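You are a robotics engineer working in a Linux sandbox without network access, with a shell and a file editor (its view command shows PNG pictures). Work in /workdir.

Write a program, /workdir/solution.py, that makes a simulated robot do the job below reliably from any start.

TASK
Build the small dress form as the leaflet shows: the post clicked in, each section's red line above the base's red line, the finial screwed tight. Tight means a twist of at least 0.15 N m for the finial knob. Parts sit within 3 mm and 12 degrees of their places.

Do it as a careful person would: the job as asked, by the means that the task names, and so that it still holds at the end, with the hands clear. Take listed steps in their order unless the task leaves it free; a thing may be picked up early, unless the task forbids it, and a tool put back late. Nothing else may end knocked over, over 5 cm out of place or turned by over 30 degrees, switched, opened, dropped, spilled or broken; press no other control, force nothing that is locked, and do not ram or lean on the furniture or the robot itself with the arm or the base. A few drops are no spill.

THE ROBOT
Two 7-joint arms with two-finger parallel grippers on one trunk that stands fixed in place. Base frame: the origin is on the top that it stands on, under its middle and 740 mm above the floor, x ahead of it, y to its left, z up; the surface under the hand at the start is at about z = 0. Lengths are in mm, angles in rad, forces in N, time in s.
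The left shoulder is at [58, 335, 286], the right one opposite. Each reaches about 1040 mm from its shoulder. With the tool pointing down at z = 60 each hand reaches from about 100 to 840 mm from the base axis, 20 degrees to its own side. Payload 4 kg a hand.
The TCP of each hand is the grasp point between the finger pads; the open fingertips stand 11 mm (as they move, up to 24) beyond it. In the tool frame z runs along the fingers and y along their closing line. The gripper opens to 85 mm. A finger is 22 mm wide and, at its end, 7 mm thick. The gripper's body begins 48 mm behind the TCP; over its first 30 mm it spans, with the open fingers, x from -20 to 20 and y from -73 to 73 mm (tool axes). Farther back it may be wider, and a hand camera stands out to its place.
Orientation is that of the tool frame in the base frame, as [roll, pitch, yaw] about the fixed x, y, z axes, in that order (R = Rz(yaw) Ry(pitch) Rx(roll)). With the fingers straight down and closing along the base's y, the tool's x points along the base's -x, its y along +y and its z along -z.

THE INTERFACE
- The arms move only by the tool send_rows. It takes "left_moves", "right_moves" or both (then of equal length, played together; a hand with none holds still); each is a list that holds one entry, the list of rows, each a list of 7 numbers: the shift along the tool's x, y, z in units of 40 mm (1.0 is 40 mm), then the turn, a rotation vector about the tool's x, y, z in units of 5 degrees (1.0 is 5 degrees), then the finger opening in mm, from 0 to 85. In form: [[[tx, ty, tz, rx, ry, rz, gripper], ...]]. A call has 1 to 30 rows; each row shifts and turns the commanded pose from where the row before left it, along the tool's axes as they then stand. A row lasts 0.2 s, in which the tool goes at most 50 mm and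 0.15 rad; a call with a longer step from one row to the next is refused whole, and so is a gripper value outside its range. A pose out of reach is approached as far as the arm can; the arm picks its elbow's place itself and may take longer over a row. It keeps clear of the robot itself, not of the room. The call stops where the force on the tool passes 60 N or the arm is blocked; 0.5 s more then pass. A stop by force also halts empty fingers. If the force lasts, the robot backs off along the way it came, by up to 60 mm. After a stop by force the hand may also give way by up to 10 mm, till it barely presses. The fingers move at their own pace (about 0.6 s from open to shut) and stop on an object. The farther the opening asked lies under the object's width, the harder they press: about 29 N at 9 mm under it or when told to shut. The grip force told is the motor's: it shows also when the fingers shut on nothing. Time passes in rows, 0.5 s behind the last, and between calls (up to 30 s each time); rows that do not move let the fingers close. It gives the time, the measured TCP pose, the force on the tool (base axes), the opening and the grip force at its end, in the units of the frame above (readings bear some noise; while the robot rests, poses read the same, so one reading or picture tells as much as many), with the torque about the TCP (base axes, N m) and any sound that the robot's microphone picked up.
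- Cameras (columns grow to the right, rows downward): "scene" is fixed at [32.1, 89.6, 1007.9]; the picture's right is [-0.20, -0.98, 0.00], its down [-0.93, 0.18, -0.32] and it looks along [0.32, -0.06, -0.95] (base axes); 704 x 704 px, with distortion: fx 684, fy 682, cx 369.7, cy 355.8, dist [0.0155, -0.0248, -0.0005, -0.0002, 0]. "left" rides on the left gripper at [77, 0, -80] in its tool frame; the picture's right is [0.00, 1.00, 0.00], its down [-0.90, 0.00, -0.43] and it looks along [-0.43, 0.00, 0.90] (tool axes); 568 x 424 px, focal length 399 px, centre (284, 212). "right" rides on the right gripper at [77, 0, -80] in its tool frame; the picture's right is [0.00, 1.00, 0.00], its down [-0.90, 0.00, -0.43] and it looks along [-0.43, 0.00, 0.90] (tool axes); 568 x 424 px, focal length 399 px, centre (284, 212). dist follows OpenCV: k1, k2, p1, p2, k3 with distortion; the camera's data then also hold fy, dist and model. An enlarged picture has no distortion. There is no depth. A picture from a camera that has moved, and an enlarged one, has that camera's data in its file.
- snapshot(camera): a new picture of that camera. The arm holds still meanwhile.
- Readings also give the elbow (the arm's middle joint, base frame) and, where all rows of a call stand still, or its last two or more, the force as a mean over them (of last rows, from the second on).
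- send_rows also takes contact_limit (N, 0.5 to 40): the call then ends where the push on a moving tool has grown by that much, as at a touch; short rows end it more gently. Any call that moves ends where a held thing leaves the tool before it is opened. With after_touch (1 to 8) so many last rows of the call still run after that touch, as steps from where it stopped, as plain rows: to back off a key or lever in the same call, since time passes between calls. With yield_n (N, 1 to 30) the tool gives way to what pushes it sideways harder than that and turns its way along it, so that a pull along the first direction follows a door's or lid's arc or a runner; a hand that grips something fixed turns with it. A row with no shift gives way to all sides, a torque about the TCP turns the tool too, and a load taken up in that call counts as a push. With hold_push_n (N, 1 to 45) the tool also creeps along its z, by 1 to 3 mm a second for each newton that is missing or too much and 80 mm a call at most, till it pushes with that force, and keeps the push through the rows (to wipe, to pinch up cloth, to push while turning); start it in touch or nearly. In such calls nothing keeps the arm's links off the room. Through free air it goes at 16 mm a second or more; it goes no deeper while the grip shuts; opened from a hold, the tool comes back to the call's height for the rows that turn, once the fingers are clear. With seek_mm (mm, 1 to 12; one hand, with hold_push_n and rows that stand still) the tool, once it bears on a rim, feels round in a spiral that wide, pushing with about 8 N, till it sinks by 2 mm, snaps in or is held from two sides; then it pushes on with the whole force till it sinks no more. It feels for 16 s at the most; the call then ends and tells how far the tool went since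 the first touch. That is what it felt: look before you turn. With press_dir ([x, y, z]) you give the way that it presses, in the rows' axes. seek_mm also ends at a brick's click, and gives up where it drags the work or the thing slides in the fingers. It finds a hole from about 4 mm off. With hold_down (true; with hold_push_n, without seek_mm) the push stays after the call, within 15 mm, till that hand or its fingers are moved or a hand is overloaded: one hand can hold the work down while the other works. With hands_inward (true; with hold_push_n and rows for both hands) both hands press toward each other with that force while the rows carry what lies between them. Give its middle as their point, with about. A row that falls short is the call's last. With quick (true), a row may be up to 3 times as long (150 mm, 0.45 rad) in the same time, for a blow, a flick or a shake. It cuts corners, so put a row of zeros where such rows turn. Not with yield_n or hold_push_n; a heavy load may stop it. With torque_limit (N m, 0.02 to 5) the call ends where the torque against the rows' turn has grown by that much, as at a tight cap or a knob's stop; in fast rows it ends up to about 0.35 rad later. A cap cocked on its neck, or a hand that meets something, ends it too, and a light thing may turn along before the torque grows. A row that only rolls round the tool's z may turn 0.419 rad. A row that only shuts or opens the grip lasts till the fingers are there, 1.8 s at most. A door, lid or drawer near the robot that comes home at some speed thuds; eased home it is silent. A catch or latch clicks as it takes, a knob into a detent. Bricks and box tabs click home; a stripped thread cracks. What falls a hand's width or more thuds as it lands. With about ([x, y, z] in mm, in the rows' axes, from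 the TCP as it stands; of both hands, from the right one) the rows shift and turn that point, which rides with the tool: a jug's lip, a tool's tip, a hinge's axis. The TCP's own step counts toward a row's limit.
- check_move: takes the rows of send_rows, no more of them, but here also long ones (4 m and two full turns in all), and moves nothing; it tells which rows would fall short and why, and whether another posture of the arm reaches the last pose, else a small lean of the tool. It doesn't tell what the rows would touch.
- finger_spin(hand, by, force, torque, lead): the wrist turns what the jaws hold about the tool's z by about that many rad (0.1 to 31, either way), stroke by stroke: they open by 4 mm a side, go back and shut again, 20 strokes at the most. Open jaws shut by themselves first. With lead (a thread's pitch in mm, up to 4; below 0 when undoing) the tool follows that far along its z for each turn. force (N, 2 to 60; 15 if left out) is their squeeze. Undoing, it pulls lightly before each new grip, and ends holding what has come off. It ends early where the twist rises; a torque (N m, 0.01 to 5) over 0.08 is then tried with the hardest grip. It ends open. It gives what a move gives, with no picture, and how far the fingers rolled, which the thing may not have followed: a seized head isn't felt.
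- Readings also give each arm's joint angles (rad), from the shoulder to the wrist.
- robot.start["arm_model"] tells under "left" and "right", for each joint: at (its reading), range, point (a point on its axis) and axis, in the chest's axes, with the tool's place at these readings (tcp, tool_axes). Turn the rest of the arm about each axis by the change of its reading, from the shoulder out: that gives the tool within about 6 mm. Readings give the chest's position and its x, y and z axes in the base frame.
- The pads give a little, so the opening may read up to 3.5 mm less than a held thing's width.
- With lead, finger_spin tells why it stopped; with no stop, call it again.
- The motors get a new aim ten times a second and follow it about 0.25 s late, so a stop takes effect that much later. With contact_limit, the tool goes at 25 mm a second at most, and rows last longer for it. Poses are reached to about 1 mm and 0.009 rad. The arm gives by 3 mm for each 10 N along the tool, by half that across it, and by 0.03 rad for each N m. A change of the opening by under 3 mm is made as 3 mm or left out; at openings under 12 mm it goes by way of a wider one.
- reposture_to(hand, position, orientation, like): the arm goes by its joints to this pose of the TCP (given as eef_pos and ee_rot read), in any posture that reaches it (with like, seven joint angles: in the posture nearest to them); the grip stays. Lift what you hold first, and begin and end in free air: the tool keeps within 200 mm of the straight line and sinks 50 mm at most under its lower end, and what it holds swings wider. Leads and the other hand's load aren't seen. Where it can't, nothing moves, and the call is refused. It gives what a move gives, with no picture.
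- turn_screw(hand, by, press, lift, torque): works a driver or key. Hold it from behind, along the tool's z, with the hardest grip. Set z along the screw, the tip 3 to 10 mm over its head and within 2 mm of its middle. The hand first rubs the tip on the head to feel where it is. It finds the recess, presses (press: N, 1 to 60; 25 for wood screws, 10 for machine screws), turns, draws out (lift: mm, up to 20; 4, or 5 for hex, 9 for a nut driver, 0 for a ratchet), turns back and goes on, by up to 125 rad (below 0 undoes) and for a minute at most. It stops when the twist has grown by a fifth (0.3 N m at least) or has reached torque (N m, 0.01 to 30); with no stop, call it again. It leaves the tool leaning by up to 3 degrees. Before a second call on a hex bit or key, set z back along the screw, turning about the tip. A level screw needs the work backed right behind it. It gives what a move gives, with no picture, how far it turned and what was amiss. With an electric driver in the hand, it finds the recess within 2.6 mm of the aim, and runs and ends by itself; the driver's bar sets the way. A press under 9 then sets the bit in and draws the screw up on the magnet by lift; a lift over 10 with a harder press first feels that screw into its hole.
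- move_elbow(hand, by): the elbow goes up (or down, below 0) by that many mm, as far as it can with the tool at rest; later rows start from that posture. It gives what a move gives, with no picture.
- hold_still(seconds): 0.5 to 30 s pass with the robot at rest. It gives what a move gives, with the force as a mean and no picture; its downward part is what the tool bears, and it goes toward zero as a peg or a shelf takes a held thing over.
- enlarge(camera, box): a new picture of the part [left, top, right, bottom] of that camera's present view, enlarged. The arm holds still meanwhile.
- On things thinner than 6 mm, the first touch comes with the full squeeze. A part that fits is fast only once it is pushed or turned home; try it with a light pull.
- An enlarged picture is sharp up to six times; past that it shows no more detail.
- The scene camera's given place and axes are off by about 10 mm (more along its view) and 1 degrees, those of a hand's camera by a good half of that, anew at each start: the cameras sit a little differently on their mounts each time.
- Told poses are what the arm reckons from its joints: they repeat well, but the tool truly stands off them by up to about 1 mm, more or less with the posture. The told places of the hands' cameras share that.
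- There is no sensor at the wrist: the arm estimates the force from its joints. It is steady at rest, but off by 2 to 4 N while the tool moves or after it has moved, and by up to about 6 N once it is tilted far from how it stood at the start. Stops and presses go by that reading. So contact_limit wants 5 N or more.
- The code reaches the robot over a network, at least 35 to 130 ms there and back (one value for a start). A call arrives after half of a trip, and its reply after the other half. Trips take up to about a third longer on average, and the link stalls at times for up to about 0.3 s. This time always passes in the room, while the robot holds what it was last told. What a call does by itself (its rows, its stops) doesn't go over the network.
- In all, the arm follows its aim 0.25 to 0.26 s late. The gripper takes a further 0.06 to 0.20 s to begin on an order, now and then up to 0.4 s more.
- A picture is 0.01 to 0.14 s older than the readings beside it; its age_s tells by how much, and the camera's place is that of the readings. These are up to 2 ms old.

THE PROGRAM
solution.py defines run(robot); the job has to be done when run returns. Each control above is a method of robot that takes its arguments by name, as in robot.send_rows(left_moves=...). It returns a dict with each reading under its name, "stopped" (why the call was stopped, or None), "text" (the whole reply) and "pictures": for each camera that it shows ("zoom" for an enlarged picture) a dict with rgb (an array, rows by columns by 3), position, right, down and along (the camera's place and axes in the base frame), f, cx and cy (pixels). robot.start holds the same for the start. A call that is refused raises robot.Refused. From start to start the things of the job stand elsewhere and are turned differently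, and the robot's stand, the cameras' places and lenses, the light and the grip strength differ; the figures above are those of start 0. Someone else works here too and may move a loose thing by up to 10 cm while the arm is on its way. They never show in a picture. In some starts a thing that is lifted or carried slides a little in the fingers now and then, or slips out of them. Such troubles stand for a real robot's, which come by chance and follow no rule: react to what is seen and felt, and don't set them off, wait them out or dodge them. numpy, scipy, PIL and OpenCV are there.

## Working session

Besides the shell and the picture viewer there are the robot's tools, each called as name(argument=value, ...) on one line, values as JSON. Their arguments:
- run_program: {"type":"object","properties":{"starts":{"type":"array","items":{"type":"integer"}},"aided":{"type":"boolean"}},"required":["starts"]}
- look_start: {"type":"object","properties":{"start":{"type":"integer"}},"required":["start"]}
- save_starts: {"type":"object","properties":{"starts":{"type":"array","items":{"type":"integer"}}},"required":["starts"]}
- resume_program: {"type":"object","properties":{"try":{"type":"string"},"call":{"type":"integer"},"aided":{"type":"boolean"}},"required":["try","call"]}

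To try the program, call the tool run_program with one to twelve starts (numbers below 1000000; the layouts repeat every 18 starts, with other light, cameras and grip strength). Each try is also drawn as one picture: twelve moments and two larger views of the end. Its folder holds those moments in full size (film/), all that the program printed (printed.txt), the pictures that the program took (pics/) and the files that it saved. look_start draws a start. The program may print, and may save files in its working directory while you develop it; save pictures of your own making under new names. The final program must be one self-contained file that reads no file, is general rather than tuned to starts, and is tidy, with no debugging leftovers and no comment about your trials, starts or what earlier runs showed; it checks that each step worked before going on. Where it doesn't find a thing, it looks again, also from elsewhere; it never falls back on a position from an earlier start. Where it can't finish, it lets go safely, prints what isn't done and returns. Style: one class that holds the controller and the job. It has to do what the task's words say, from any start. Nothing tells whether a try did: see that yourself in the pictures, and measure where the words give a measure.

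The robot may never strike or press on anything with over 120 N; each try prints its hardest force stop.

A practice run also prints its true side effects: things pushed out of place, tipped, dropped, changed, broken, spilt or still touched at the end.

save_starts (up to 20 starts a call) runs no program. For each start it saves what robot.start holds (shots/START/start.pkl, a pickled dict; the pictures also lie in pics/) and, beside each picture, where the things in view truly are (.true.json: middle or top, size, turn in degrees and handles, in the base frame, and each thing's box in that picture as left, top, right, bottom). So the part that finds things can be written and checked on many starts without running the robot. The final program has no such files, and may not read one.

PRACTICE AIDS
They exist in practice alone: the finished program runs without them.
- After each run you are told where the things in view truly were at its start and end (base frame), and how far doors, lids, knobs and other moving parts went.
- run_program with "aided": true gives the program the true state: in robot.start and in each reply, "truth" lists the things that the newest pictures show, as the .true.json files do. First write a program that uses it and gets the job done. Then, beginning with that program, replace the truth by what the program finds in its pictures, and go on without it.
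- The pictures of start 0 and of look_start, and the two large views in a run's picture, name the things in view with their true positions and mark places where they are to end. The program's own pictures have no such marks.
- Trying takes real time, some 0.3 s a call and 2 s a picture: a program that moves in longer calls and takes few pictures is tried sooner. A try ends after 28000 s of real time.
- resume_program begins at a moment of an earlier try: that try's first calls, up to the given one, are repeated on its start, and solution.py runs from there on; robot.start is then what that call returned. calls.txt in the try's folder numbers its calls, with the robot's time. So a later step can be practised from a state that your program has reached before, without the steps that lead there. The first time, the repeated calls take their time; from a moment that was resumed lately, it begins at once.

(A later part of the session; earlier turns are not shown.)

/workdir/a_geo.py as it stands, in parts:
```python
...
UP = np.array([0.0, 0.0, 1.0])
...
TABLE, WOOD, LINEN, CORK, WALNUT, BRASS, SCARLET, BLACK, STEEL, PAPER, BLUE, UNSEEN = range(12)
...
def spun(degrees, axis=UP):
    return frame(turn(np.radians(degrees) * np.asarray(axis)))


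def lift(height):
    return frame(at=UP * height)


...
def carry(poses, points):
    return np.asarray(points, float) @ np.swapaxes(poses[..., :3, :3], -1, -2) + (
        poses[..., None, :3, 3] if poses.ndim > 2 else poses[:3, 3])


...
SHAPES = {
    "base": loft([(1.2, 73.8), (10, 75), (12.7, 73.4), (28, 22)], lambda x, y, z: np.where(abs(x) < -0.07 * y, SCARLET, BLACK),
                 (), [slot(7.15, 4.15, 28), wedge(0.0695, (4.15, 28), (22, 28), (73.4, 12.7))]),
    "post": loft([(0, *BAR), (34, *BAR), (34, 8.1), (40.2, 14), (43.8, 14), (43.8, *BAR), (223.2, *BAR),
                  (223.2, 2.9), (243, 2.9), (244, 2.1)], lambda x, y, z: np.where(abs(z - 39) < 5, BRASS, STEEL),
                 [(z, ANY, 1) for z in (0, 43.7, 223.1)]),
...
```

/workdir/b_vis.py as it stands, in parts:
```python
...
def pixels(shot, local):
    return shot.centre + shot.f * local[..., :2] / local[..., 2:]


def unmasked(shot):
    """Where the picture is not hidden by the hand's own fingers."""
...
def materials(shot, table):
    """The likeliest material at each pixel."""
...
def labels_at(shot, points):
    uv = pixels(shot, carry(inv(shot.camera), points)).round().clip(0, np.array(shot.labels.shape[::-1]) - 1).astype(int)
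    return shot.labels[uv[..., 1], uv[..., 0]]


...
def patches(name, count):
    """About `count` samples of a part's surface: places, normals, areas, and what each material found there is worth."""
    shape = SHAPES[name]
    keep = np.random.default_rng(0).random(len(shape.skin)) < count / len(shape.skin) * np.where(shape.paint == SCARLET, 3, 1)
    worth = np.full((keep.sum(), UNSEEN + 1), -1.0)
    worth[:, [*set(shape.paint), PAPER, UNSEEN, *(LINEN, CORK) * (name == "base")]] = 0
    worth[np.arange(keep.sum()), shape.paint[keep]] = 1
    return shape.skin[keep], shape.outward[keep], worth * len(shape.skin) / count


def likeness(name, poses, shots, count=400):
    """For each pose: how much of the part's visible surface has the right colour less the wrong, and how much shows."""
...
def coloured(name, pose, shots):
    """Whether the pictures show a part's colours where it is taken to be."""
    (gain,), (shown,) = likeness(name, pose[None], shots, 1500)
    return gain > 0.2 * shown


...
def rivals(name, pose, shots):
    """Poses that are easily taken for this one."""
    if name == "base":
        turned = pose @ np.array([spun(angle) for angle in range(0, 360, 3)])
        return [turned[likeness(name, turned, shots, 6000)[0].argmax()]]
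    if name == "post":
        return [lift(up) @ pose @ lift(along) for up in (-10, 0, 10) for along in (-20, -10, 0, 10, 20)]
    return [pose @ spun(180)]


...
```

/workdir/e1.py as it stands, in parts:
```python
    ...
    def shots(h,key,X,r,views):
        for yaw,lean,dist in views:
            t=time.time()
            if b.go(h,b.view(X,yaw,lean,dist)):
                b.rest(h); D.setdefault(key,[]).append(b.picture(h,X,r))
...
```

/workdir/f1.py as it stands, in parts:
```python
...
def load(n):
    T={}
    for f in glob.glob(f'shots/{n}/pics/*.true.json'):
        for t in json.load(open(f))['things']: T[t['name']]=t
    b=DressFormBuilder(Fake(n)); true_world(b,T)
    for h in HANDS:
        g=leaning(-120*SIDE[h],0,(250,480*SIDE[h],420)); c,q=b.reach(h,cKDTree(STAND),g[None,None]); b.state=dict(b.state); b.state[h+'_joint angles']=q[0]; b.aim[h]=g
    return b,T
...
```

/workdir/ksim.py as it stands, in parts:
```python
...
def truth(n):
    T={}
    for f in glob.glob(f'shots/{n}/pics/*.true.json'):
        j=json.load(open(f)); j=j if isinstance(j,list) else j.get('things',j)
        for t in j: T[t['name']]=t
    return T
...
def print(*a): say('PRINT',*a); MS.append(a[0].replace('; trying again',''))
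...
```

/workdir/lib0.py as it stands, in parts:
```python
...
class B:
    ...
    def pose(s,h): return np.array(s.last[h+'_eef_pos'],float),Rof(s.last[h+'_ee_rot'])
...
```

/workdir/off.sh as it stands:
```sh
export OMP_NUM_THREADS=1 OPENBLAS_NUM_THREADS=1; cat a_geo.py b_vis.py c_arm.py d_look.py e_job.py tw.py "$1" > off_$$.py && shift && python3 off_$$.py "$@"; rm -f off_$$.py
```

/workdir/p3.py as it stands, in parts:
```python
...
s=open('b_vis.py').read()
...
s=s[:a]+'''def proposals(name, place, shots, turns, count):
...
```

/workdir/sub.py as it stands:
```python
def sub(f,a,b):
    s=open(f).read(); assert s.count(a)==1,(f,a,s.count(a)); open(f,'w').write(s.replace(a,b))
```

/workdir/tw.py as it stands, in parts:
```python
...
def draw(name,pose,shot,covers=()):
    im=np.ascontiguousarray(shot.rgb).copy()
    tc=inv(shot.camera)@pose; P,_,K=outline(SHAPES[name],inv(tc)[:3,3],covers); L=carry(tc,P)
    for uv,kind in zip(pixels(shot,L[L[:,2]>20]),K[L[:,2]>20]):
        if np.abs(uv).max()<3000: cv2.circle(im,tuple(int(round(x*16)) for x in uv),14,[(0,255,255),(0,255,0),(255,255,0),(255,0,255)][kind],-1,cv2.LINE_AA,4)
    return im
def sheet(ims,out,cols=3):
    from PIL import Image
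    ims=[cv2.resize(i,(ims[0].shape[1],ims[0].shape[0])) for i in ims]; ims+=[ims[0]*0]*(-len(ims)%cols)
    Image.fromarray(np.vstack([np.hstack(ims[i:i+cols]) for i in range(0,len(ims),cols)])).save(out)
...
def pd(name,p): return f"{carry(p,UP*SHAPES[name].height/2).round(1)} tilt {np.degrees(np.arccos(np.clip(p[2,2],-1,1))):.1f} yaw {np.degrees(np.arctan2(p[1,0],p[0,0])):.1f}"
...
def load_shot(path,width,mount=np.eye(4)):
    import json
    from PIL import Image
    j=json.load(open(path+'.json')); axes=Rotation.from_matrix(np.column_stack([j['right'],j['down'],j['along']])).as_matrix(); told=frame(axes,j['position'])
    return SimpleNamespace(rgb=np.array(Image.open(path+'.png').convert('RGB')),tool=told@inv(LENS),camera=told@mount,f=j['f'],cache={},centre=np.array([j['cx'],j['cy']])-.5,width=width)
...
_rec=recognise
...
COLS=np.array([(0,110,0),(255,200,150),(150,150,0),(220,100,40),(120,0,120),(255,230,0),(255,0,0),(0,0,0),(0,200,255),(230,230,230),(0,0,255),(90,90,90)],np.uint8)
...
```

View /workdir/v/m.png

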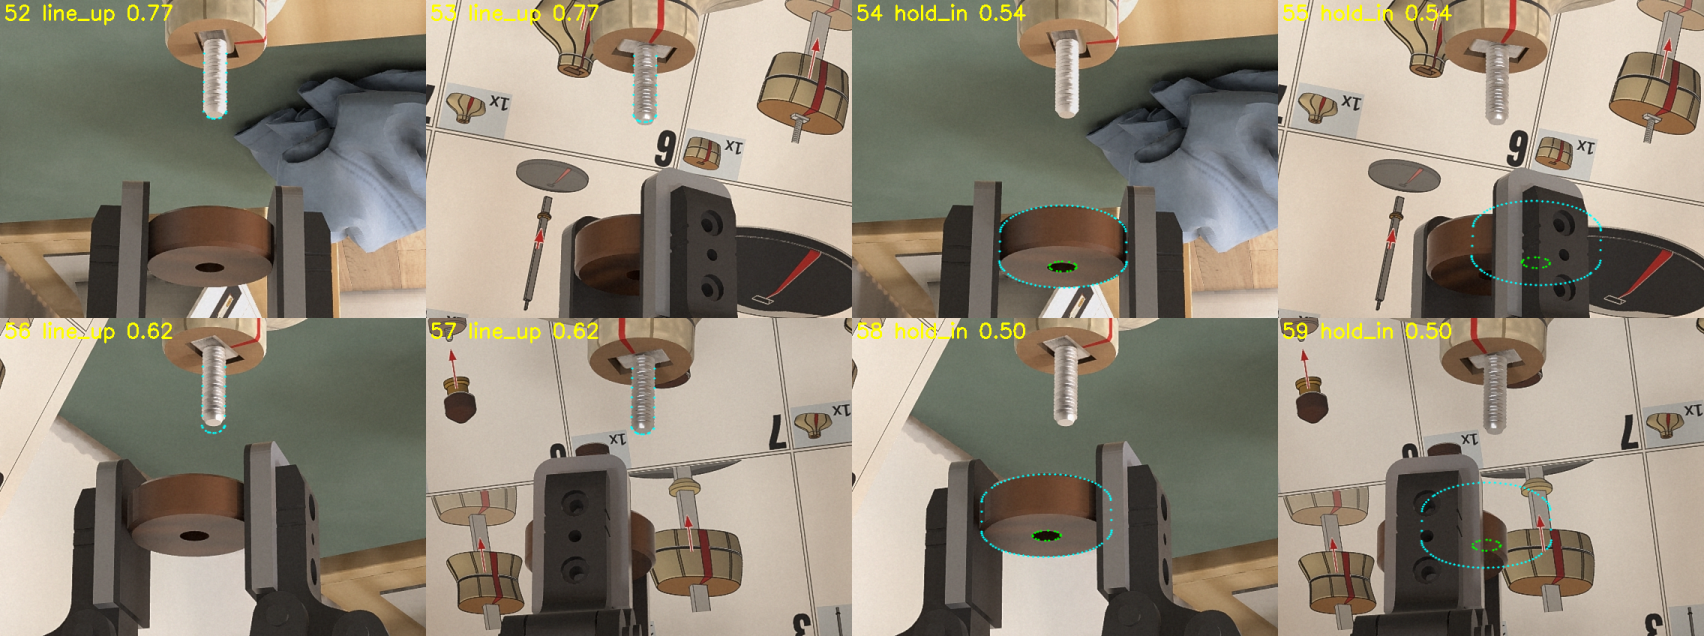

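```bash
cd /workdir && grep -c "press (8,)" runs/03[367]_start*/trace.txt runs/041*/trace.txt | grep -v ":0" | tr '\n' ' '; echo; grep "hold_in \(disc\|finial\)" runs/041*/trace.txt | cut -c10-100 | awk '{print $1,$5,$7,$8,$9,$10,$11}' | tr '\n' ';' | cut -c1-2500; echo; grep -n "install finial" -A200 runs/041_start46/trace.txt | grep "plan\|rec finial\|PRINT\|jaws\|check_hold\|carry\|!" | cut -c1-170
```

```text
runs/033_start10/trace.txt:1 runs/033_start2/trace.txt:1 runs/033_start4/trace.txt:1 runs/033_start6/trace.txt:1 runs/033_start8/trace.txt:1 runs/033_start9/trace.txt:2 runs/036_start18/trace.txt:3 runs/036_start19/trace.txt:1 runs/036_start23/trace.txt:1 runs/036_start25/trace.txt:3 runs/036_start26/trace.txt:4 runs/036_start30/trace.txt:4 runs/036_start31/trace.txt:1 runs/036_start32/trace.txt:7 runs/036_start33/trace.txt:2 runs/036_start34/trace.txt:3 runs/036_start35/trace.txt:1 runs/037_start38/trace.txt:3 runs/037_start39/trace.txt:7 runs/037_start42/trace.txt:2 runs/037_start43/trace.txt:1 runs/037_start44/trace.txt:1 runs/037_start45/trace.txt:2 runs/037_start46/trace.txt:3 runs/037_start47/trace.txt:1 runs/037_start57/trace.txt:4 runs/037_start61/trace.txt:3 runs/041_start41/trace.txt:1 runs/041_start42/trace.txt:1 runs/041_start45/trace.txt:2 runs/041_start46/trace.txt:2 runs/041_start48/trace.txt:1 runs/041_start49/trace.txt:6 runs/041_start50/trace.txt:5 runs/041_start51/trace.txt:4 runs/041_start52/trace.txt:1 runs/041_start53/trace.txt:2 runs/041_start54/trace.txt:3 runs/041_start57/trace.txt:5 
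start41/trace.txt: disc 0.65 [-0.92 0.68 0.86 -0.26;start41/trace.txt: finial 0.92 [ 4.14 -0.11 0.93;start41/trace.txt: finial 0.69 [-1.09 -0.56 0.44 -0.54;start42/trace.txt: disc 0.66 [ 0.42 -0.35 0.91;start42/trace.txt: finial 0.69 [-0.25 -0.25 -2.29 0.78;start45/trace.txt: disc 0.65 [-0.47 -0.65 1.83 3.58;start45/trace.txt: finial 0.61 [ 0.4 -1.42 2.02;start46/trace.txt: disc 0.55 [-1.29 -0.62 3.18 -0.22;start46/trace.txt: finial 0.69 [ 1.57 0.14 0.99;start46/trace.txt: finial 0.74 [ 0.29 -0.16 -3.05;start46/trace.txt: finial 0.70 [ 0.24 -0.66 0.32;start48/trace.txt: disc 0.68 [-0.95 -0.1 0.52 -1.57;start48/trace.txt: finial 0.64 [ 0.51 -0.68 -0.5;start49/trace.txt: disc 0.53 [ 1.04 1.18 2.47;start49/trace.txt: finial 0.63 [-0.9 -0.94 3.1 -1.77;start50/trace.txt: disc 0.72 [-0.11 -0.01 2.31 0.7;start50/trace.txt: finial 0.65 [-0.81 -0.12 1.78 -1.59;start51/trace.txt: disc 0.54 [-12.43 0.14 5.81 0.01;start51/trace.txt: disc 0.50 [ 1.95 4.17 -0.15;start52/trace.txt: disc 0.67 [ 1.69 -0.03 1.02;start52/trace.txt: finial 0.72 [ 0.87 0.06 -0.15;start53/trace.txt: disc 0.58 [ 1.23 -0.19 3.06;start53/trace.txt: finial 0.67 [ 1.02 -0.36 2.52;start54/trace.txt: disc 0.57 [-0.44 0.11 1.46 -0.07;start54/trace.txt: finial 0.57 [ 0.11 0.84 0.39;start57/trace.txt: disc 0.65 [-0.54 -0.07 1.01 0.49;start57/trace.txt: finial 0.70 [ 1.3 0.28 -1.59;

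295-  plan right y0 L65 [-15.   0.  25.] w 26.7 45 [ 316. -276.   26.] tilt 0.0 yaw -75.0
299-    jaws 0 26.7 23.5
300-     ! 709 1593.6 send_rows ['stopped in row 6 (right hand): the held thing left the tool; the commanded pose is now the measured one']
301-PRINT finial: it slipped out of the fingers; trying again
307-    rec finial 3 0.62 [ 553.2 -495.9   13.5] tilt 142.5 yaw -174.2
310-  plan right y0 L135 [-13.  -0.  12.] w 26.7 45 [ 332.8 -197.4   13.5] tilt 82.0 yaw -60.0
314-    jaws 0 26.4 24.1
315-    fit 81 check_hold finial 1 0.89 [ 0.88  1.08  0.36 -0.12 -1.98  0.  ] [ 550.3 -496.6   75. ] tilt 139.2 yaw -90.2
317-    carry len 555 chord 370 z [88. 86.] max 153 joints 13.0
320-    fit 82 check_hold finial 1 0.88 [ 0.92  1.01  0.45 -0.28 -2.27 -0.  ] [ 334.1 -198.7   72.9] tilt 79.8 yaw -58.7
323-     ! 770 1741.3 send_rows ['stopped in row 13 (right hand): contact']
324-     ! 772 1744.3 send_rows ['stopped in row 8 (right hand): contact']
330-    rec finial 3 0.65 [ 335.2 -198.1   11.1] tilt 78.2 yaw 30.7
333-  plan right y0 L-45 [13.  0. 30.] w 26.7 45 [ 316. -180.   17.] tilt 0.0 yaw 120.0
338-    jaws 0 26.7 23.5
339-    fit 85 check_hold finial 1 0.91 [-3.03  1.35 -0.78  1.3  -4.29 -0.  ] [ 332.3 -198.9   70.5] tilt 84.6 yaw 132.3
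341-    carry len 69 chord 23 z [88. 90.] max 100 joints 6.2
342-     ! 820 1864.4 send_rows ['stopped in row 4 (right hand): the held thing left the tool; the commanded pose is now the measured one']
343-PRINT finial: it slipped out of the fingers; trying again
349-    rec finial 3 0.45 [ 214.9 -227.3   10.6] tilt 146.7 yaw 106.2
350-    rec finial 3 0.53 [ 215.9 -227.    10.8] tilt 140.0 yaw 69.4
353-  no plan
354-  no plan
355-PRINT finial: no hand can get at it; trying again
361-    rec finial 3 0.52 [ 215.  -226.7   11.3] tilt 145.6 yaw 67.1
364-  no plan
365-  no plan
366-PRINT finial: no hand can get at it; trying again
372-    rec finial 3 0.52 [ 214.9 -226.8   11.5] tilt 145.0 yaw 105.1
375-  no plan
376-  no plan
377-PRINT finial: no hand can get at it; trying again
383-    rec finial 3 0.52 [ 215.1 -226.4   12.2] tilt 145.4 yaw 64.5
386-  plan left y0 L135 [-13.  -0.  12.] w 26.7 45 [ 300.8 -261.4   22.5] tilt 82.0 yaw -60.0
390-    jaws 0 26.7 24.4
391-    fit 92 check_hold finial 1 0.94 [ 0.99  0.16  0.05 -1.18  0.02  0.  ] [ 212.5 -223.2   74.9] tilt 142.3 yaw -165.7
393-    carry len 104 chord 85 z [86. 95.] max 101 joints 4.3
395-    fit 93 check_hold finial 1 0.94 [ 1.15  0.08  0.09 -1.23  5.07 -0.  ] [ 301.1 -261.8   81.2] tilt 87.0 yaw -60.4
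398-     ! 944 2226.8 send_rows ['stopped in row 13 (left hand): contact']
399-     ! 946 2230.2 send_rows ['stopped in row 9 (left hand): contact']
404-    rec finial 3 0.52 [ 299.  -267.9   17.6] tilt 92.2 yaw 31.8
407-  plan left y0 L115 [-17.  -0.  15.] w 26.7 45 [ 316.8 -357.4   22.5] tilt 82.0 yaw -60.0
411-    jaws 0 26.4 23.9
412-    fit 96 check_hold finial 1 0.94 [ 0.05  0.06 -0.14 -0.56 -0.91 -0.  ] [ 298.7 -263.4   81.6] tilt 92.4 yaw 121.7
414-    carry len 92 chord 92 z [99. 99.] max 99 joints 0.9
416-    fit 97 check_hold finial 1 0.93 [ 0.14  0.08 -0.16 -0.55 -0.78 -0.  ] [ 316.7 -357.    82. ] tilt 81.4 yaw -61.9
419-     ! 985 2318.8 send_rows ['stopped in row 13 (left hand): contact']
420-     ! 987 2322.2 send_rows ['stopped in row 9 (left hand): contact']
425-    rec finial 3 0.63 [ 317.2 -359.2   19.7] tilt 80.6 yaw 33.5
428-  plan right y0 L45 [-13.   0.  30.] w 26.7 45 [ 284. -244.   26.] tilt 0.0 yaw 120.0
432-    jaws 0 26.7 23.8
433-    fit 100 check_hold finial 1 0.84 [-0.65  1.06 -0.15  1.31  2.85  0.  ] [ 317.2 -354.6   83.8] tilt 78.3 yaw -61.7
435-    carry len 122 chord 112 z [99. 99.] max 99 joints 3.9
437-    fit 101 check_hold finial 1 0.86 [-0.53  1.15 -0.37  1.11  2.68  0.  ] [ 283.2 -245.2   85.8] tilt 3.1 yaw 119.9
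440-     ! 1035 2424.6 send_rows ['stopped in row 10 (right hand): contact']
441-     ! 1037 2427.9 send_rows ['stopped in row 9 (right hand): contact']
444-  plan left y0 L0 [ 0.  0. 28.] w 26.7 45 None
448-    jaws 0 26.7 23.8
449-    fit 104 check_hold finial 1 0.91 [ 0.59  0.16  0.82  0.15  0.61 -0.  ] [ 284.9 -244.    86.9] tilt 0.7 yaw -45.3
451-    carry len 402 chord 282 z [ 97. 302.] max 319 joints 4.9
453-     ! 1059 2497.6 send_rows ['heard: thud', 'stopped in row 12 (left hand): the held thing left the tool; the commanded pose is now the measured one']
454-PRINT finial: it slipped out of the fingers; trying again
456-     ! 1061 2500.1 send_rows ['left hand out of reach, approached as far as the arm can: row 3 (row 3: joint 6 at its end (1 is at the shoulder); short by 13.0 mm and
461-    rec finial 3 0.55 [ 528.9 -317.8   11.9] tilt 78.1 yaw 80.8
464-  plan right y0 L45 [-13.   0.  30.] w 26.7 45 [ 508. -340.   17.] tilt 0.0 yaw 60.0
468-    jaws 0 26.7 23.4
469-    fit 108 check_hold finial 1 0.74 [ 1.19  1.11 -0.52  1.12  3.34 -0.02] [ 530.  -318.2   72.8] tilt 81.0 yaw 175.7
471-    carry len 215 chord 40 z [89. 90.] max 102 joints 8.5
474-    fit 109 check_hold finial 1 0.81 [ 1.18  1.16 -0.04  1.37  2.5  -0.  ] [ 508.  -338.9   77.6] tilt 2.9 yaw 60.2
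477-     ! 1125 2636.5 send_rows ['stopped in row 9 (right hand): contact']
478-     ! 1127 2639.7 send_rows ['stopped in row 8 (right hand): contact']
481-  plan right y0 L0 [ 0.  0. 28.] w 26.7 45 None
485-    jaws 0 26.4 23.5
486-    fit 112 check_hold finial 1 0.88 [-0.08  1.26 -0.1  -0.35  0.38 -0.  ] [ 504.  -342.9   77. ] tilt 0.3 yaw 89.8
488-    carry len 408 chord 345 z [ 88. 302.] max 311 joints 6.4
```

```bash
cd /workdir && grep -B8 -A4 "meet the robot" runs/041_start41/trace.txt | cut -c1-250; sed -n 1,40p runs/041_start46/trace.txt | grep "post" | cut -c1-150; grep -B6 "no longer" runs/041_start4[28]/trace.txt runs/041_start5[27]/trace.txt | cut -c10-190
```

```text
   -> click_post True
    release [198.95 -41.62   8.94] [-3.3, -0.9, 17.2]
[178 t404] locate post
    fit 11 locate post 2 0.78 [-0.11 -0.16 -0.04 -0.06  0.16  0.2 ] [199.1 -40.6 132. ] tilt 0.2 yaw -163.1
TRUE post [] want [199.1 -40.8 132. ] tilt 0.0 yaw -163.3
[186 t423] install hip
  plan right y180 L-38 [-8.  2. 29.] w 55.0 79 None
[188 t429] take right hip . . 220.2
     ! 196 447.9 send_rows ["right hand out of reach, approached as far as the arm can: row 3 (row 3: the arm would meet the robot's body; short by 3.0 mm and 0.0 rad)"]
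    fit 13 approach hip 2 0.86 [-0.4   0.39  0.42 -0.32  0.02  0.14] [228.9 336.7  32. ] tilt 0.1 yaw 61.5
    fit 14 approach hip 4 0.85 [-0.13  0.01  0.11 -0.02  0.06 -0.04] [228.9 336.7  32.1] tilt 0.1 yaw 61.5
    jaws 0 50.7 23.8
    jaws 50.2 52.9 8.8
[69 t122] survey (310, -240) 0 ('post', 'disc', 'finial')
    rec post 3 0.4 [ 386.4 -343.8   48.4] tilt 90.1 yaw 176.9
   -> survey ['disc', 'finial', 'post']
[88 t168] install post
[89 t180] take left post . . 38.0
    fit 0 approach post 2 0.50 [  0.92 -18.72  -3.1    0.27  -0.6    1.66] [ 385.8 -346.9   29.6] tilt 90.4 yaw 176.3
PRINT post: it is no longer where it was; trying again
[97 t205] recover post
[106 t227] locate post
[108 t235] search ['post'] [ 380. -466.   49.]
[108 t235] survey [ 380. -420.] 0 ['post']
    rec post 3 0.39 [ 384.  -372.4   24.7] tilt 90.1 yaw -2.9
   -> survey ['post']
[125 t267] take right post . . 60
    fit 2 approach post 2 0.60 [ 0.31 -3.29 -3.39  1.52 -0.02  2.6 ] [ 383.8 -369.    28.3] tilt 88.6 yaw 177.1
    fit 3 approach post 4 0.63 [-0.04  0.03 -0.35  0.23  0.   -0.49] [ 383.9 -368.2   28.6] tilt 88.3 yaw 177.1
start42/trace.txt-    steer False [ 332. -132.    4.] [0.  0.  5.8] [-1.0, 0.8, 3.3]
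start42/trace.txt-    release [ 332.   -132.      9.83] [-1.0, 0.8, 3.3]
start42/trace.txt-  plan left y0 L0 [ 0.  0. 28.] w 26.7 45 None
start42/trace.txt-[806 t1927] take left finial . . 30.19999999999999
start42/trace.txt-    fit 79 approach finial 2 0.92 [-0.46 -0.86 -0.89  0.04 -0.14 -0.  ] [ 331.1 -132.3   25.1] tilt 0.2 yaw -45.0
start42/trace.txt-    fit 80 approach finial 1 0.12 [ 0.09 -0.12 -0.16  1.49 -0.18 -0.  ] [ 331.  -132.4   24.9] tilt 1.6 yaw -45.0
start42/trace.txt:PRINT finial: it is no longer where it was; trying again

start48/trace.txt-   -> survey ['finial']
start48/trace.txt-   -> search True
start48/trace.txt-  plan right y0 L45 [-13.   0.  30.] w 26.7 45 [ 220. -196.   26.] tilt 0.0 yaw 150.0
start48/trace.txt-[528 t1183] take right finial . . 60
start48/trace.txt-    fit 62 approach finial 2 0.91 [ 0.33 -1.5  -0.92  0.07 -2.61  0.  ] [ 237.3 -195.4   22.5] tilt 76.1 yaw -31.5
start48/trace.txt-    fit 63 approach finial 1 0.05 [-0.22  0.37  0.09 -0.89  0.81  0.01] [ 237.5 -195.1   22.8] tilt 77.0 yaw -31.7
start48/trace.txt:PRINT finial: it is no longer where it was; trying again

start52/trace.txt-    fit 7 locate post 2 0.80 [-0.26 -0.09  0.65 -0.05 -0.11  2.18] [365.9 -92.6 132.6] tilt 0.1 yaw -4.2
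start52/trace.txt-TRUE post [] want [366.2 -92.5 132. ] tilt 0.0 yaw -6.4
start52/trace.txt-[142 t311] install hip
start52/trace.txt-  plan right y180 L-38 [-8.  2. 29.] w 55.0 79 None
start52/trace.txt-[145 t321] take right hip . . 220.2
start52/trace.txt-    fit 9 approach hip 2 0.18 [-1.3  -2.35 -3.08 -2.68 10.18 -2.88] [210.7 251.8  26.6] tilt 11.4 yaw 43.4
start52/trace.txt:PRINT hip: it is no longer where it was; trying again

start57/trace.txt-   -> survey ['finial', 'disc']
start57/trace.txt-   -> search True
start57/trace.txt-  plan left y0 L20 [-0.  0. 28.] w 32.0 50 None
start57/trace.txt-[631 t1456] take left disc . . 40.19999999999999
start57/trace.txt-    fit 65 approach disc 2 0.86 [-0.97 -0.23 -1.46  1.46  4.41  0.  ] [ 213.  -303.6   13.3] tilt 5.0 yaw -86.1
start57/trace.txt-    fit 66 approach disc 1 0.08 [ 0.07  0.37  0.03 -0.1   0.04 -0.  ] [ 213.4 -303.6   13.3] tilt 5.1 yaw -86.1
start57/trace.txt:PRINT disc: it is no longer where it was; trying again
```

```bash
cd /workdir && cat > f29.py <<'EOF'
import glob,json,sys,re
exec(open('ksim.py').read().split('class Ref')[0])
d=sys.argv[1]; n=int(d.split('start')[1]); st=pickle.load(open(d+'/state_post.pkl','rb')); T=truth(n%18)['form post']; c=np.array(T['centre'],float)
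fs=sorted(glob.glob(d+'/pics/*.png')); wide=[i for i,f in enumerate(fs) if f.endswith('_right.png')]
wide=[i for i in wide if i>20][:3]; shots=[]
for i in wide:
    best=None
    for f in fs[i+1:i+7]:
        if 'zoom' not in f: break
        sh=load_shot(f[:-4],85,st['mounts']['right']); uv=pixels(sh,carry(inv(sh.camera),c))
        L=carry(inv(sh.camera),c)[2]; rad=212*L/sh.f
        if rad>100 and (best is None or norm(uv-(284,212))<best[0]): best=(norm(uv-(284,212)),sh)
    if best:
        sh=best[1]; sh.labels=np.where(unmasked(sh),materials(sh,st['table']['right']),UNSEEN); sh.labels[[0,-1]]=sh.labels[:,[0,-1]]=UNSEEN; shots.append(sh)
p=st['poses']['post']; print(T,pd('post',p))
sheet([draw('post',p,s) for s in shots]+[COLS[s.labels] for s in shots],'v/m.png',3)
EOF
sh off.sh f29.py runs/041_start46
```

```text
{'name': 'form post', 'centre': [385.0, -370.0, 27.0], 'size': [28.0, 28.0, 244.0], 'yaw': -3.0, 'tilt': 90, 'foot_top_z': [13.0, 41.0]} [ 386.4 -343.8   48.4] tilt 90.1 yaw 176.9
```

View /workdir/v/m.png

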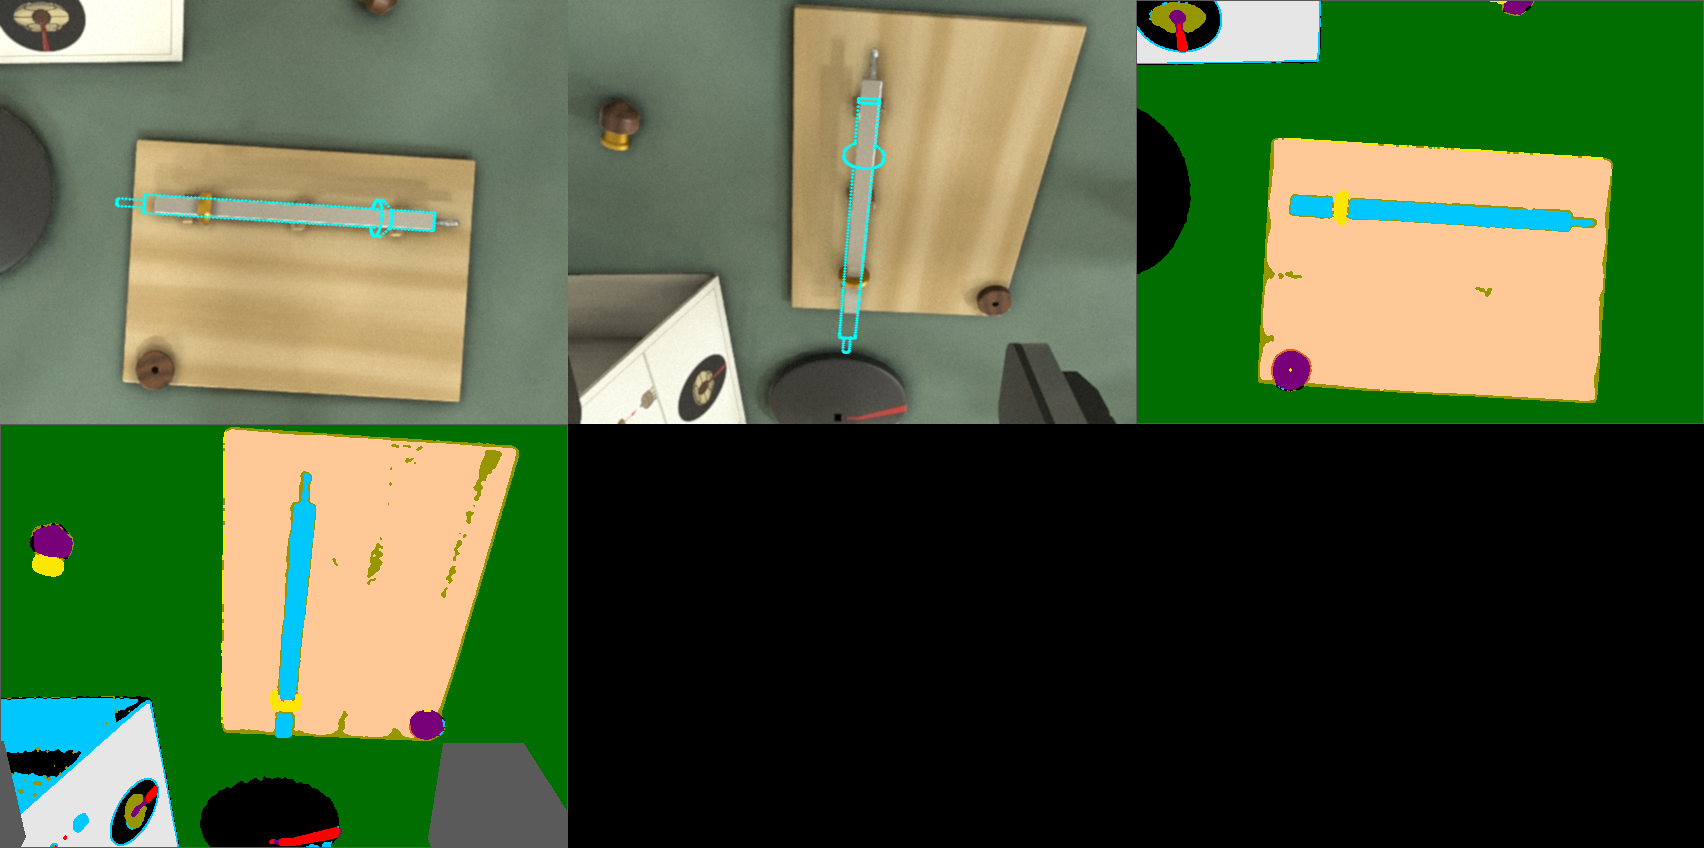

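```bash
cd /workdir && cat > ed3.py <<'EOF'
from sub import sub
sub('b_vis.py','''    keep = np.random.default_rng(0).random(len(shape.skin)) < count / len(shape.skin) * np.where(shape.paint == SCARLET, 3, 1)
''','''    telling = shape.paint == (BRASS if name == "post" else SCARLET)
    keep = np.random.default_rng(0).random(len(shape.skin)) < count / len(shape.skin) * np.where(telling, 3, 1)
''')
sub('b_vis.py','''    """Whether the pictures show a part's colours where it is taken to be."""
    (gain,), (shown,) = likeness(name, pose[None], shots, 1500)
''','''    """Whether the pictures show a part's colours where it is taken to be; of the shiny post only the collar counts."""
    if name == "post":
        collar = carry(pose, SHAPES[name].skin[SHAPES[name].paint == BRASS])
        return any((labels_at(shot, collar) == BRASS).mean() > 0.3 for shot in shots)
    (gain,), (shown,) = likeness(name, pose[None], shots, 1500)
''')
sub('b_vis.py','''        return [lift(up) @ pose @ lift(along) for up in (-10, 0, 10) for along in (-20, -10, 0, 10, 20)]
''','''        slid = np.array([lift(up) @ pose @ way @ lift(along) for way in (np.eye(4), lift(223) @ spun(180, (1, 0, 0)))
                         for up in range(-24, 25, 4) for along in range(-40, 41, 4)])
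        return slid[np.argsort(-likeness(name, slid, shots, 1500)[0])[:8]]
''')
EOF
python3 ed3.py; cat > f25.py <<'EOF'
import glob,json,sys,re
from PIL import Image
exec(open('ksim.py').read().split('class Ref')[0])
for d in sorted(glob.glob('runs/03[367]_start*')+glob.glob('runs/041_start*'))[int(sys.argv[1])::2]:
    n=int(d.split('start')[1]); st=pickle.load(open(d+'/state_post.pkl','rb')); T=truth(n%18)['form post']; c=np.array(T['centre'],float)
    fs=sorted(glob.glob(d+'/pics/*.png')); wide=[i for i,f in enumerate(fs) if f.endswith('_right.png')]
    wide=[i for i in wide if i>20][:3]; shots=[]
    for i in wide:
        best=None
        for f in fs[i+1:i+7]:
            if 'zoom' not in f: break
            sh=load_shot(f[:-4],85,st['mounts']['right']); uv=pixels(sh,carry(inv(sh.camera),c))
            L=carry(inv(sh.camera),c)[2]; rad=212*L/sh.f
            if rad>100 and (best is None or norm(uv-(284,212))<best[0]): best=(norm(uv-(284,212)),sh)
        if best:
            sh=best[1]; sh.labels=np.where(unmasked(sh),materials(sh,st['table']['right']),UNSEEN); sh.labels[[0,-1]]=sh.labels[:,[0,-1]]=UNSEEN; shots.append(sh)
    out=[]
    for off in ((0,0,0),(3,25,0)):
        s,p=_rec('post',c+off,shots,[],False)
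        col=carry(p,SHAPES['post'].skin[SHAPES['post'].paint==BRASS])
        out.append(f'{s:.2f} {(carry(p,122*UP)-c).round(0)} dir {p[1,2]:.0f} roll {np.degrees(np.arcsin(abs(p[2,0]))):.0f} col {max((labels_at(sh,col)==BRASS).mean() for sh in shots):.1f}')
    print(n,len(shots),*out,flush=True)
EOF
pkill -f off_; cp v/o1.txt v/drops1.txt; cp v/o2.txt v/drops2.txt; (sh off.sh f25.py 0 > v/o1.txt 2>&1 &); sleep 1; sh off.sh f25.py 1 > v/o2.txt 2>&1; sleep 10; cat v/o1.txt v/o2.txt
```

```text
10 3 0.59 [-0.  1. -1.] dir -1 roll 3 col 0.9 0.59 [-0.  1. -1.] dir -1 roll 0 col 0.9
2 3 0.61 [ 1.  2. -0.] dir -1 roll 1 col 0.8 0.61 [ 1.  2. -0.] dir -1 roll 0 col 0.8
6 3 0.49 [ 1. -1.  4.] dir -1 roll 2 col 0.8 0.49 [ 1. -1.  4.] dir -1 roll 1 col 0.8
8 3 0.52 [-0. -0. -1.] dir -1 roll 2 col 0.8 0.51 [-0. -0. -1.] dir -1 roll 0 col 0.8
18 3 0.43 [ 3.  2. -2.] dir -1 roll 2 col 0.7 0.45 [ 3.  2. -2.] dir -1 roll 1 col 0.7
21 3 0.55 [ 1.  1. -2.] dir -1 roll 2 col 0.9 0.55 [ 1.  1. -2.] dir -1 roll 0 col 0.9
25 3 0.45 [ 2.  1. -0.] dir -1 roll 0 col 0.7 0.45 [ 2.  1. -0.] dir -1 roll 0 col 0.7
30 3 0.50 [ 0. -2. -0.] dir -1 roll 1 col 0.8 0.49 [ 0. -2. -0.] dir -1 roll 1 col 0.8
32 3 0.53 [ 0.  2. -0.] dir -1 roll 3 col 1.0 0.52 [ 0.  2. -0.] dir -1 roll 1 col 1.0
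34 3 0.57 [ 0. -0. -1.] dir -1 roll 0 col 0.9 0.57 [ 0. -0. -1.] dir -1 roll 0 col 0.9
38 3 0.58 [ 0.  0. -1.] dir -1 roll 1 col 0.8 0.59 [ 0.  0. -1.] dir -1 roll 0 col 0.8
40 3 0.57 [ 1.  2. -1.] dir -1 roll 1 col 0.8 0.59 [ 1.  2. -1.] dir -1 roll 0 col 0.8
42 3 0.53 [-0. -0.  3.] dir -1 roll 0 col 0.8 0.52 [-0. -0.  3.] dir -1 roll 0 col 0.8
44 3 0.50 [ 1.  0. -1.] dir -1 roll 1 col 0.8 0.51 [ 1.  0. -1.] dir -1 roll 1 col 0.8
46 3 0.41 [-2. -2.  7.] dir -1 roll 1 col 0.8 0.42 [-2. -2.  7.] dir -1 roll 3 col 0.8
57 3 0.53 [ 1. -1. -1.] dir -1 roll 1 col 0.9 0.53 [ 1. -1. -1.] dir -1 roll 1 col 0.9
41 3 0.54 [ 1. -0. -1.] dir -1 roll 1 col 0.9 0.54 [ 1. -0. -2.] dir -1 roll 0 col 0.9
45 3 0.60 [-0.  0. -1.] dir -1 roll 2 col 0.9 0.60 [-1.  0. -1.] dir -1 roll 1 col 0.9
48 3 0.53 [ 0. -0. -0.] dir -1 roll 2 col 0.9 0.53 [ 0. -0. -0.] dir -1 roll 1 col 0.9
50 3 0.52 [-3.  1. -0.] dir -1 roll 1 col 1.0 0.52 [-3.  1. -0.] dir -1 roll 1 col 0.9
52 3 0.44 [ 0. -0. -1.] dir -1 roll 0 col 0.9 0.44 [ 0. -0. -1.] dir -1 roll 0 col 0.9
54 3 0.43 [ 1.  0. -1.] dir -1 roll 2 col 0.8 0.44 [ 1.  0. -1.] dir -1 roll 1 col 0.8
11 3 0.43 [-1. -1.  6.] dir -1 roll 0 col 0.8 0.44 [-1. -1.  6.] dir -1 roll 0 col 0.8
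4 3 0.52 [ 1. -1. -1.] dir -1 roll 1 col 0.9 0.51 [ 1. -1. -1.] dir -1 roll 0 col 0.9
7 3 0.54 [-0.  1. -0.] dir -1 roll 1 col 0.8 0.54 [-0.  1. -0.] dir -1 roll 1 col 0.8
9 3 0.59 [ 0. -1. -1.] dir -1 roll 1 col 0.8 0.59 [ 0. -1. -1.] dir -1 roll 0 col 0.8
19 3 0.52 [ 0. -1.  1.] dir -1 roll 2 col 0.9 0.53 [ 0. -1.  1.] dir -1 roll 1 col 0.9
23 3 0.40 [ 0.  0. -0.] dir -1 roll 0 col 0.9 0.40 [ 0.  0. -0.] dir -1 roll 0 col 0.9
26 3 0.55 [-1. -1.  2.] dir -1 roll 2 col 0.8 0.55 [-1. -1.  2.] dir -1 roll 1 col 0.9
31 3 0.46 [-1. -1. -1.] dir -1 roll 2 col 0.8 0.45 [-1. -1. -1.] dir -1 roll 0 col 0.8
33 3 0.44 [-0.  0.  1.] dir -1 roll 1 col 0.8 0.45 [-0.  0.  1.] dir -1 roll 1 col 0.8
35 3 0.41 [-1. -1.  1.] dir -1 roll 1 col 0.8 0.43 [-1. -1.  1.] dir -1 roll 0 col 0.8
39 3 0.56 [ 0. -1. -1.] dir -1 roll 0 col 0.9 0.56 [ 0. -1. -1.] dir -1 roll 1 col 0.9
41 3 0.53 [ 1. -1. -2.] dir -1 roll 1 col 0.9 0.54 [ 1. -1. -2.] dir -1 roll 0 col 0.9
43 3 0.48 [1. 1. 0.] dir -1 roll 1 col 0.8 0.48 [1. 1. 0.] dir -1 roll 1 col 0.8
45 3 0.58 [-1.  0. -1.] dir -1 roll 2 col 0.8 0.58 [-1.  0. -1.] dir -1 roll 1 col 0.9
47 3 0.47 [ 2. -0. -0.] dir -1 roll 0 col 0.9 0.47 [ 2. -0. -0.] dir -1 roll 1 col 0.9
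61 3 0.52 [-1.  0. -0.] dir -1 roll 2 col 0.8 0.53 [-1.  0. -0.] dir -1 roll 1 col 0.7
42 3 0.55 [ 0. -0.  2.] dir -1 roll 0 col 0.8 0.56 [ 0. -0.  2.] dir -1 roll 1 col 0.8
46 2 0.43 [-2. -3. 12.] dir -1 roll 1 col 0.6 0.44 [-2. -3. 12.] dir -1 roll 1 col 0.6
49 3 0.51 [-1. -0. -0.] dir -1 roll 1 col 0.9 0.52 [-1. -0. -0.] dir -1 roll 2 col 0.9
51 2 0.43 [ 2. -0. -7.] dir -1 roll 1 col 0.8 0.43 [ 2. -0. -7.] dir -1 roll 0 col 0.8
53 3 0.52 [-0. -1. -1.] dir -1 roll 0 col 0.8 0.51 [-0. -1. -1.] dir -1 roll 1 col 0.8
57 3 0.55 [ 1. -1. -1.] dir -1 roll 1 col 0.9 0.55 [ 1. -1. -1.] dir -1 roll 1 col 0.9
```

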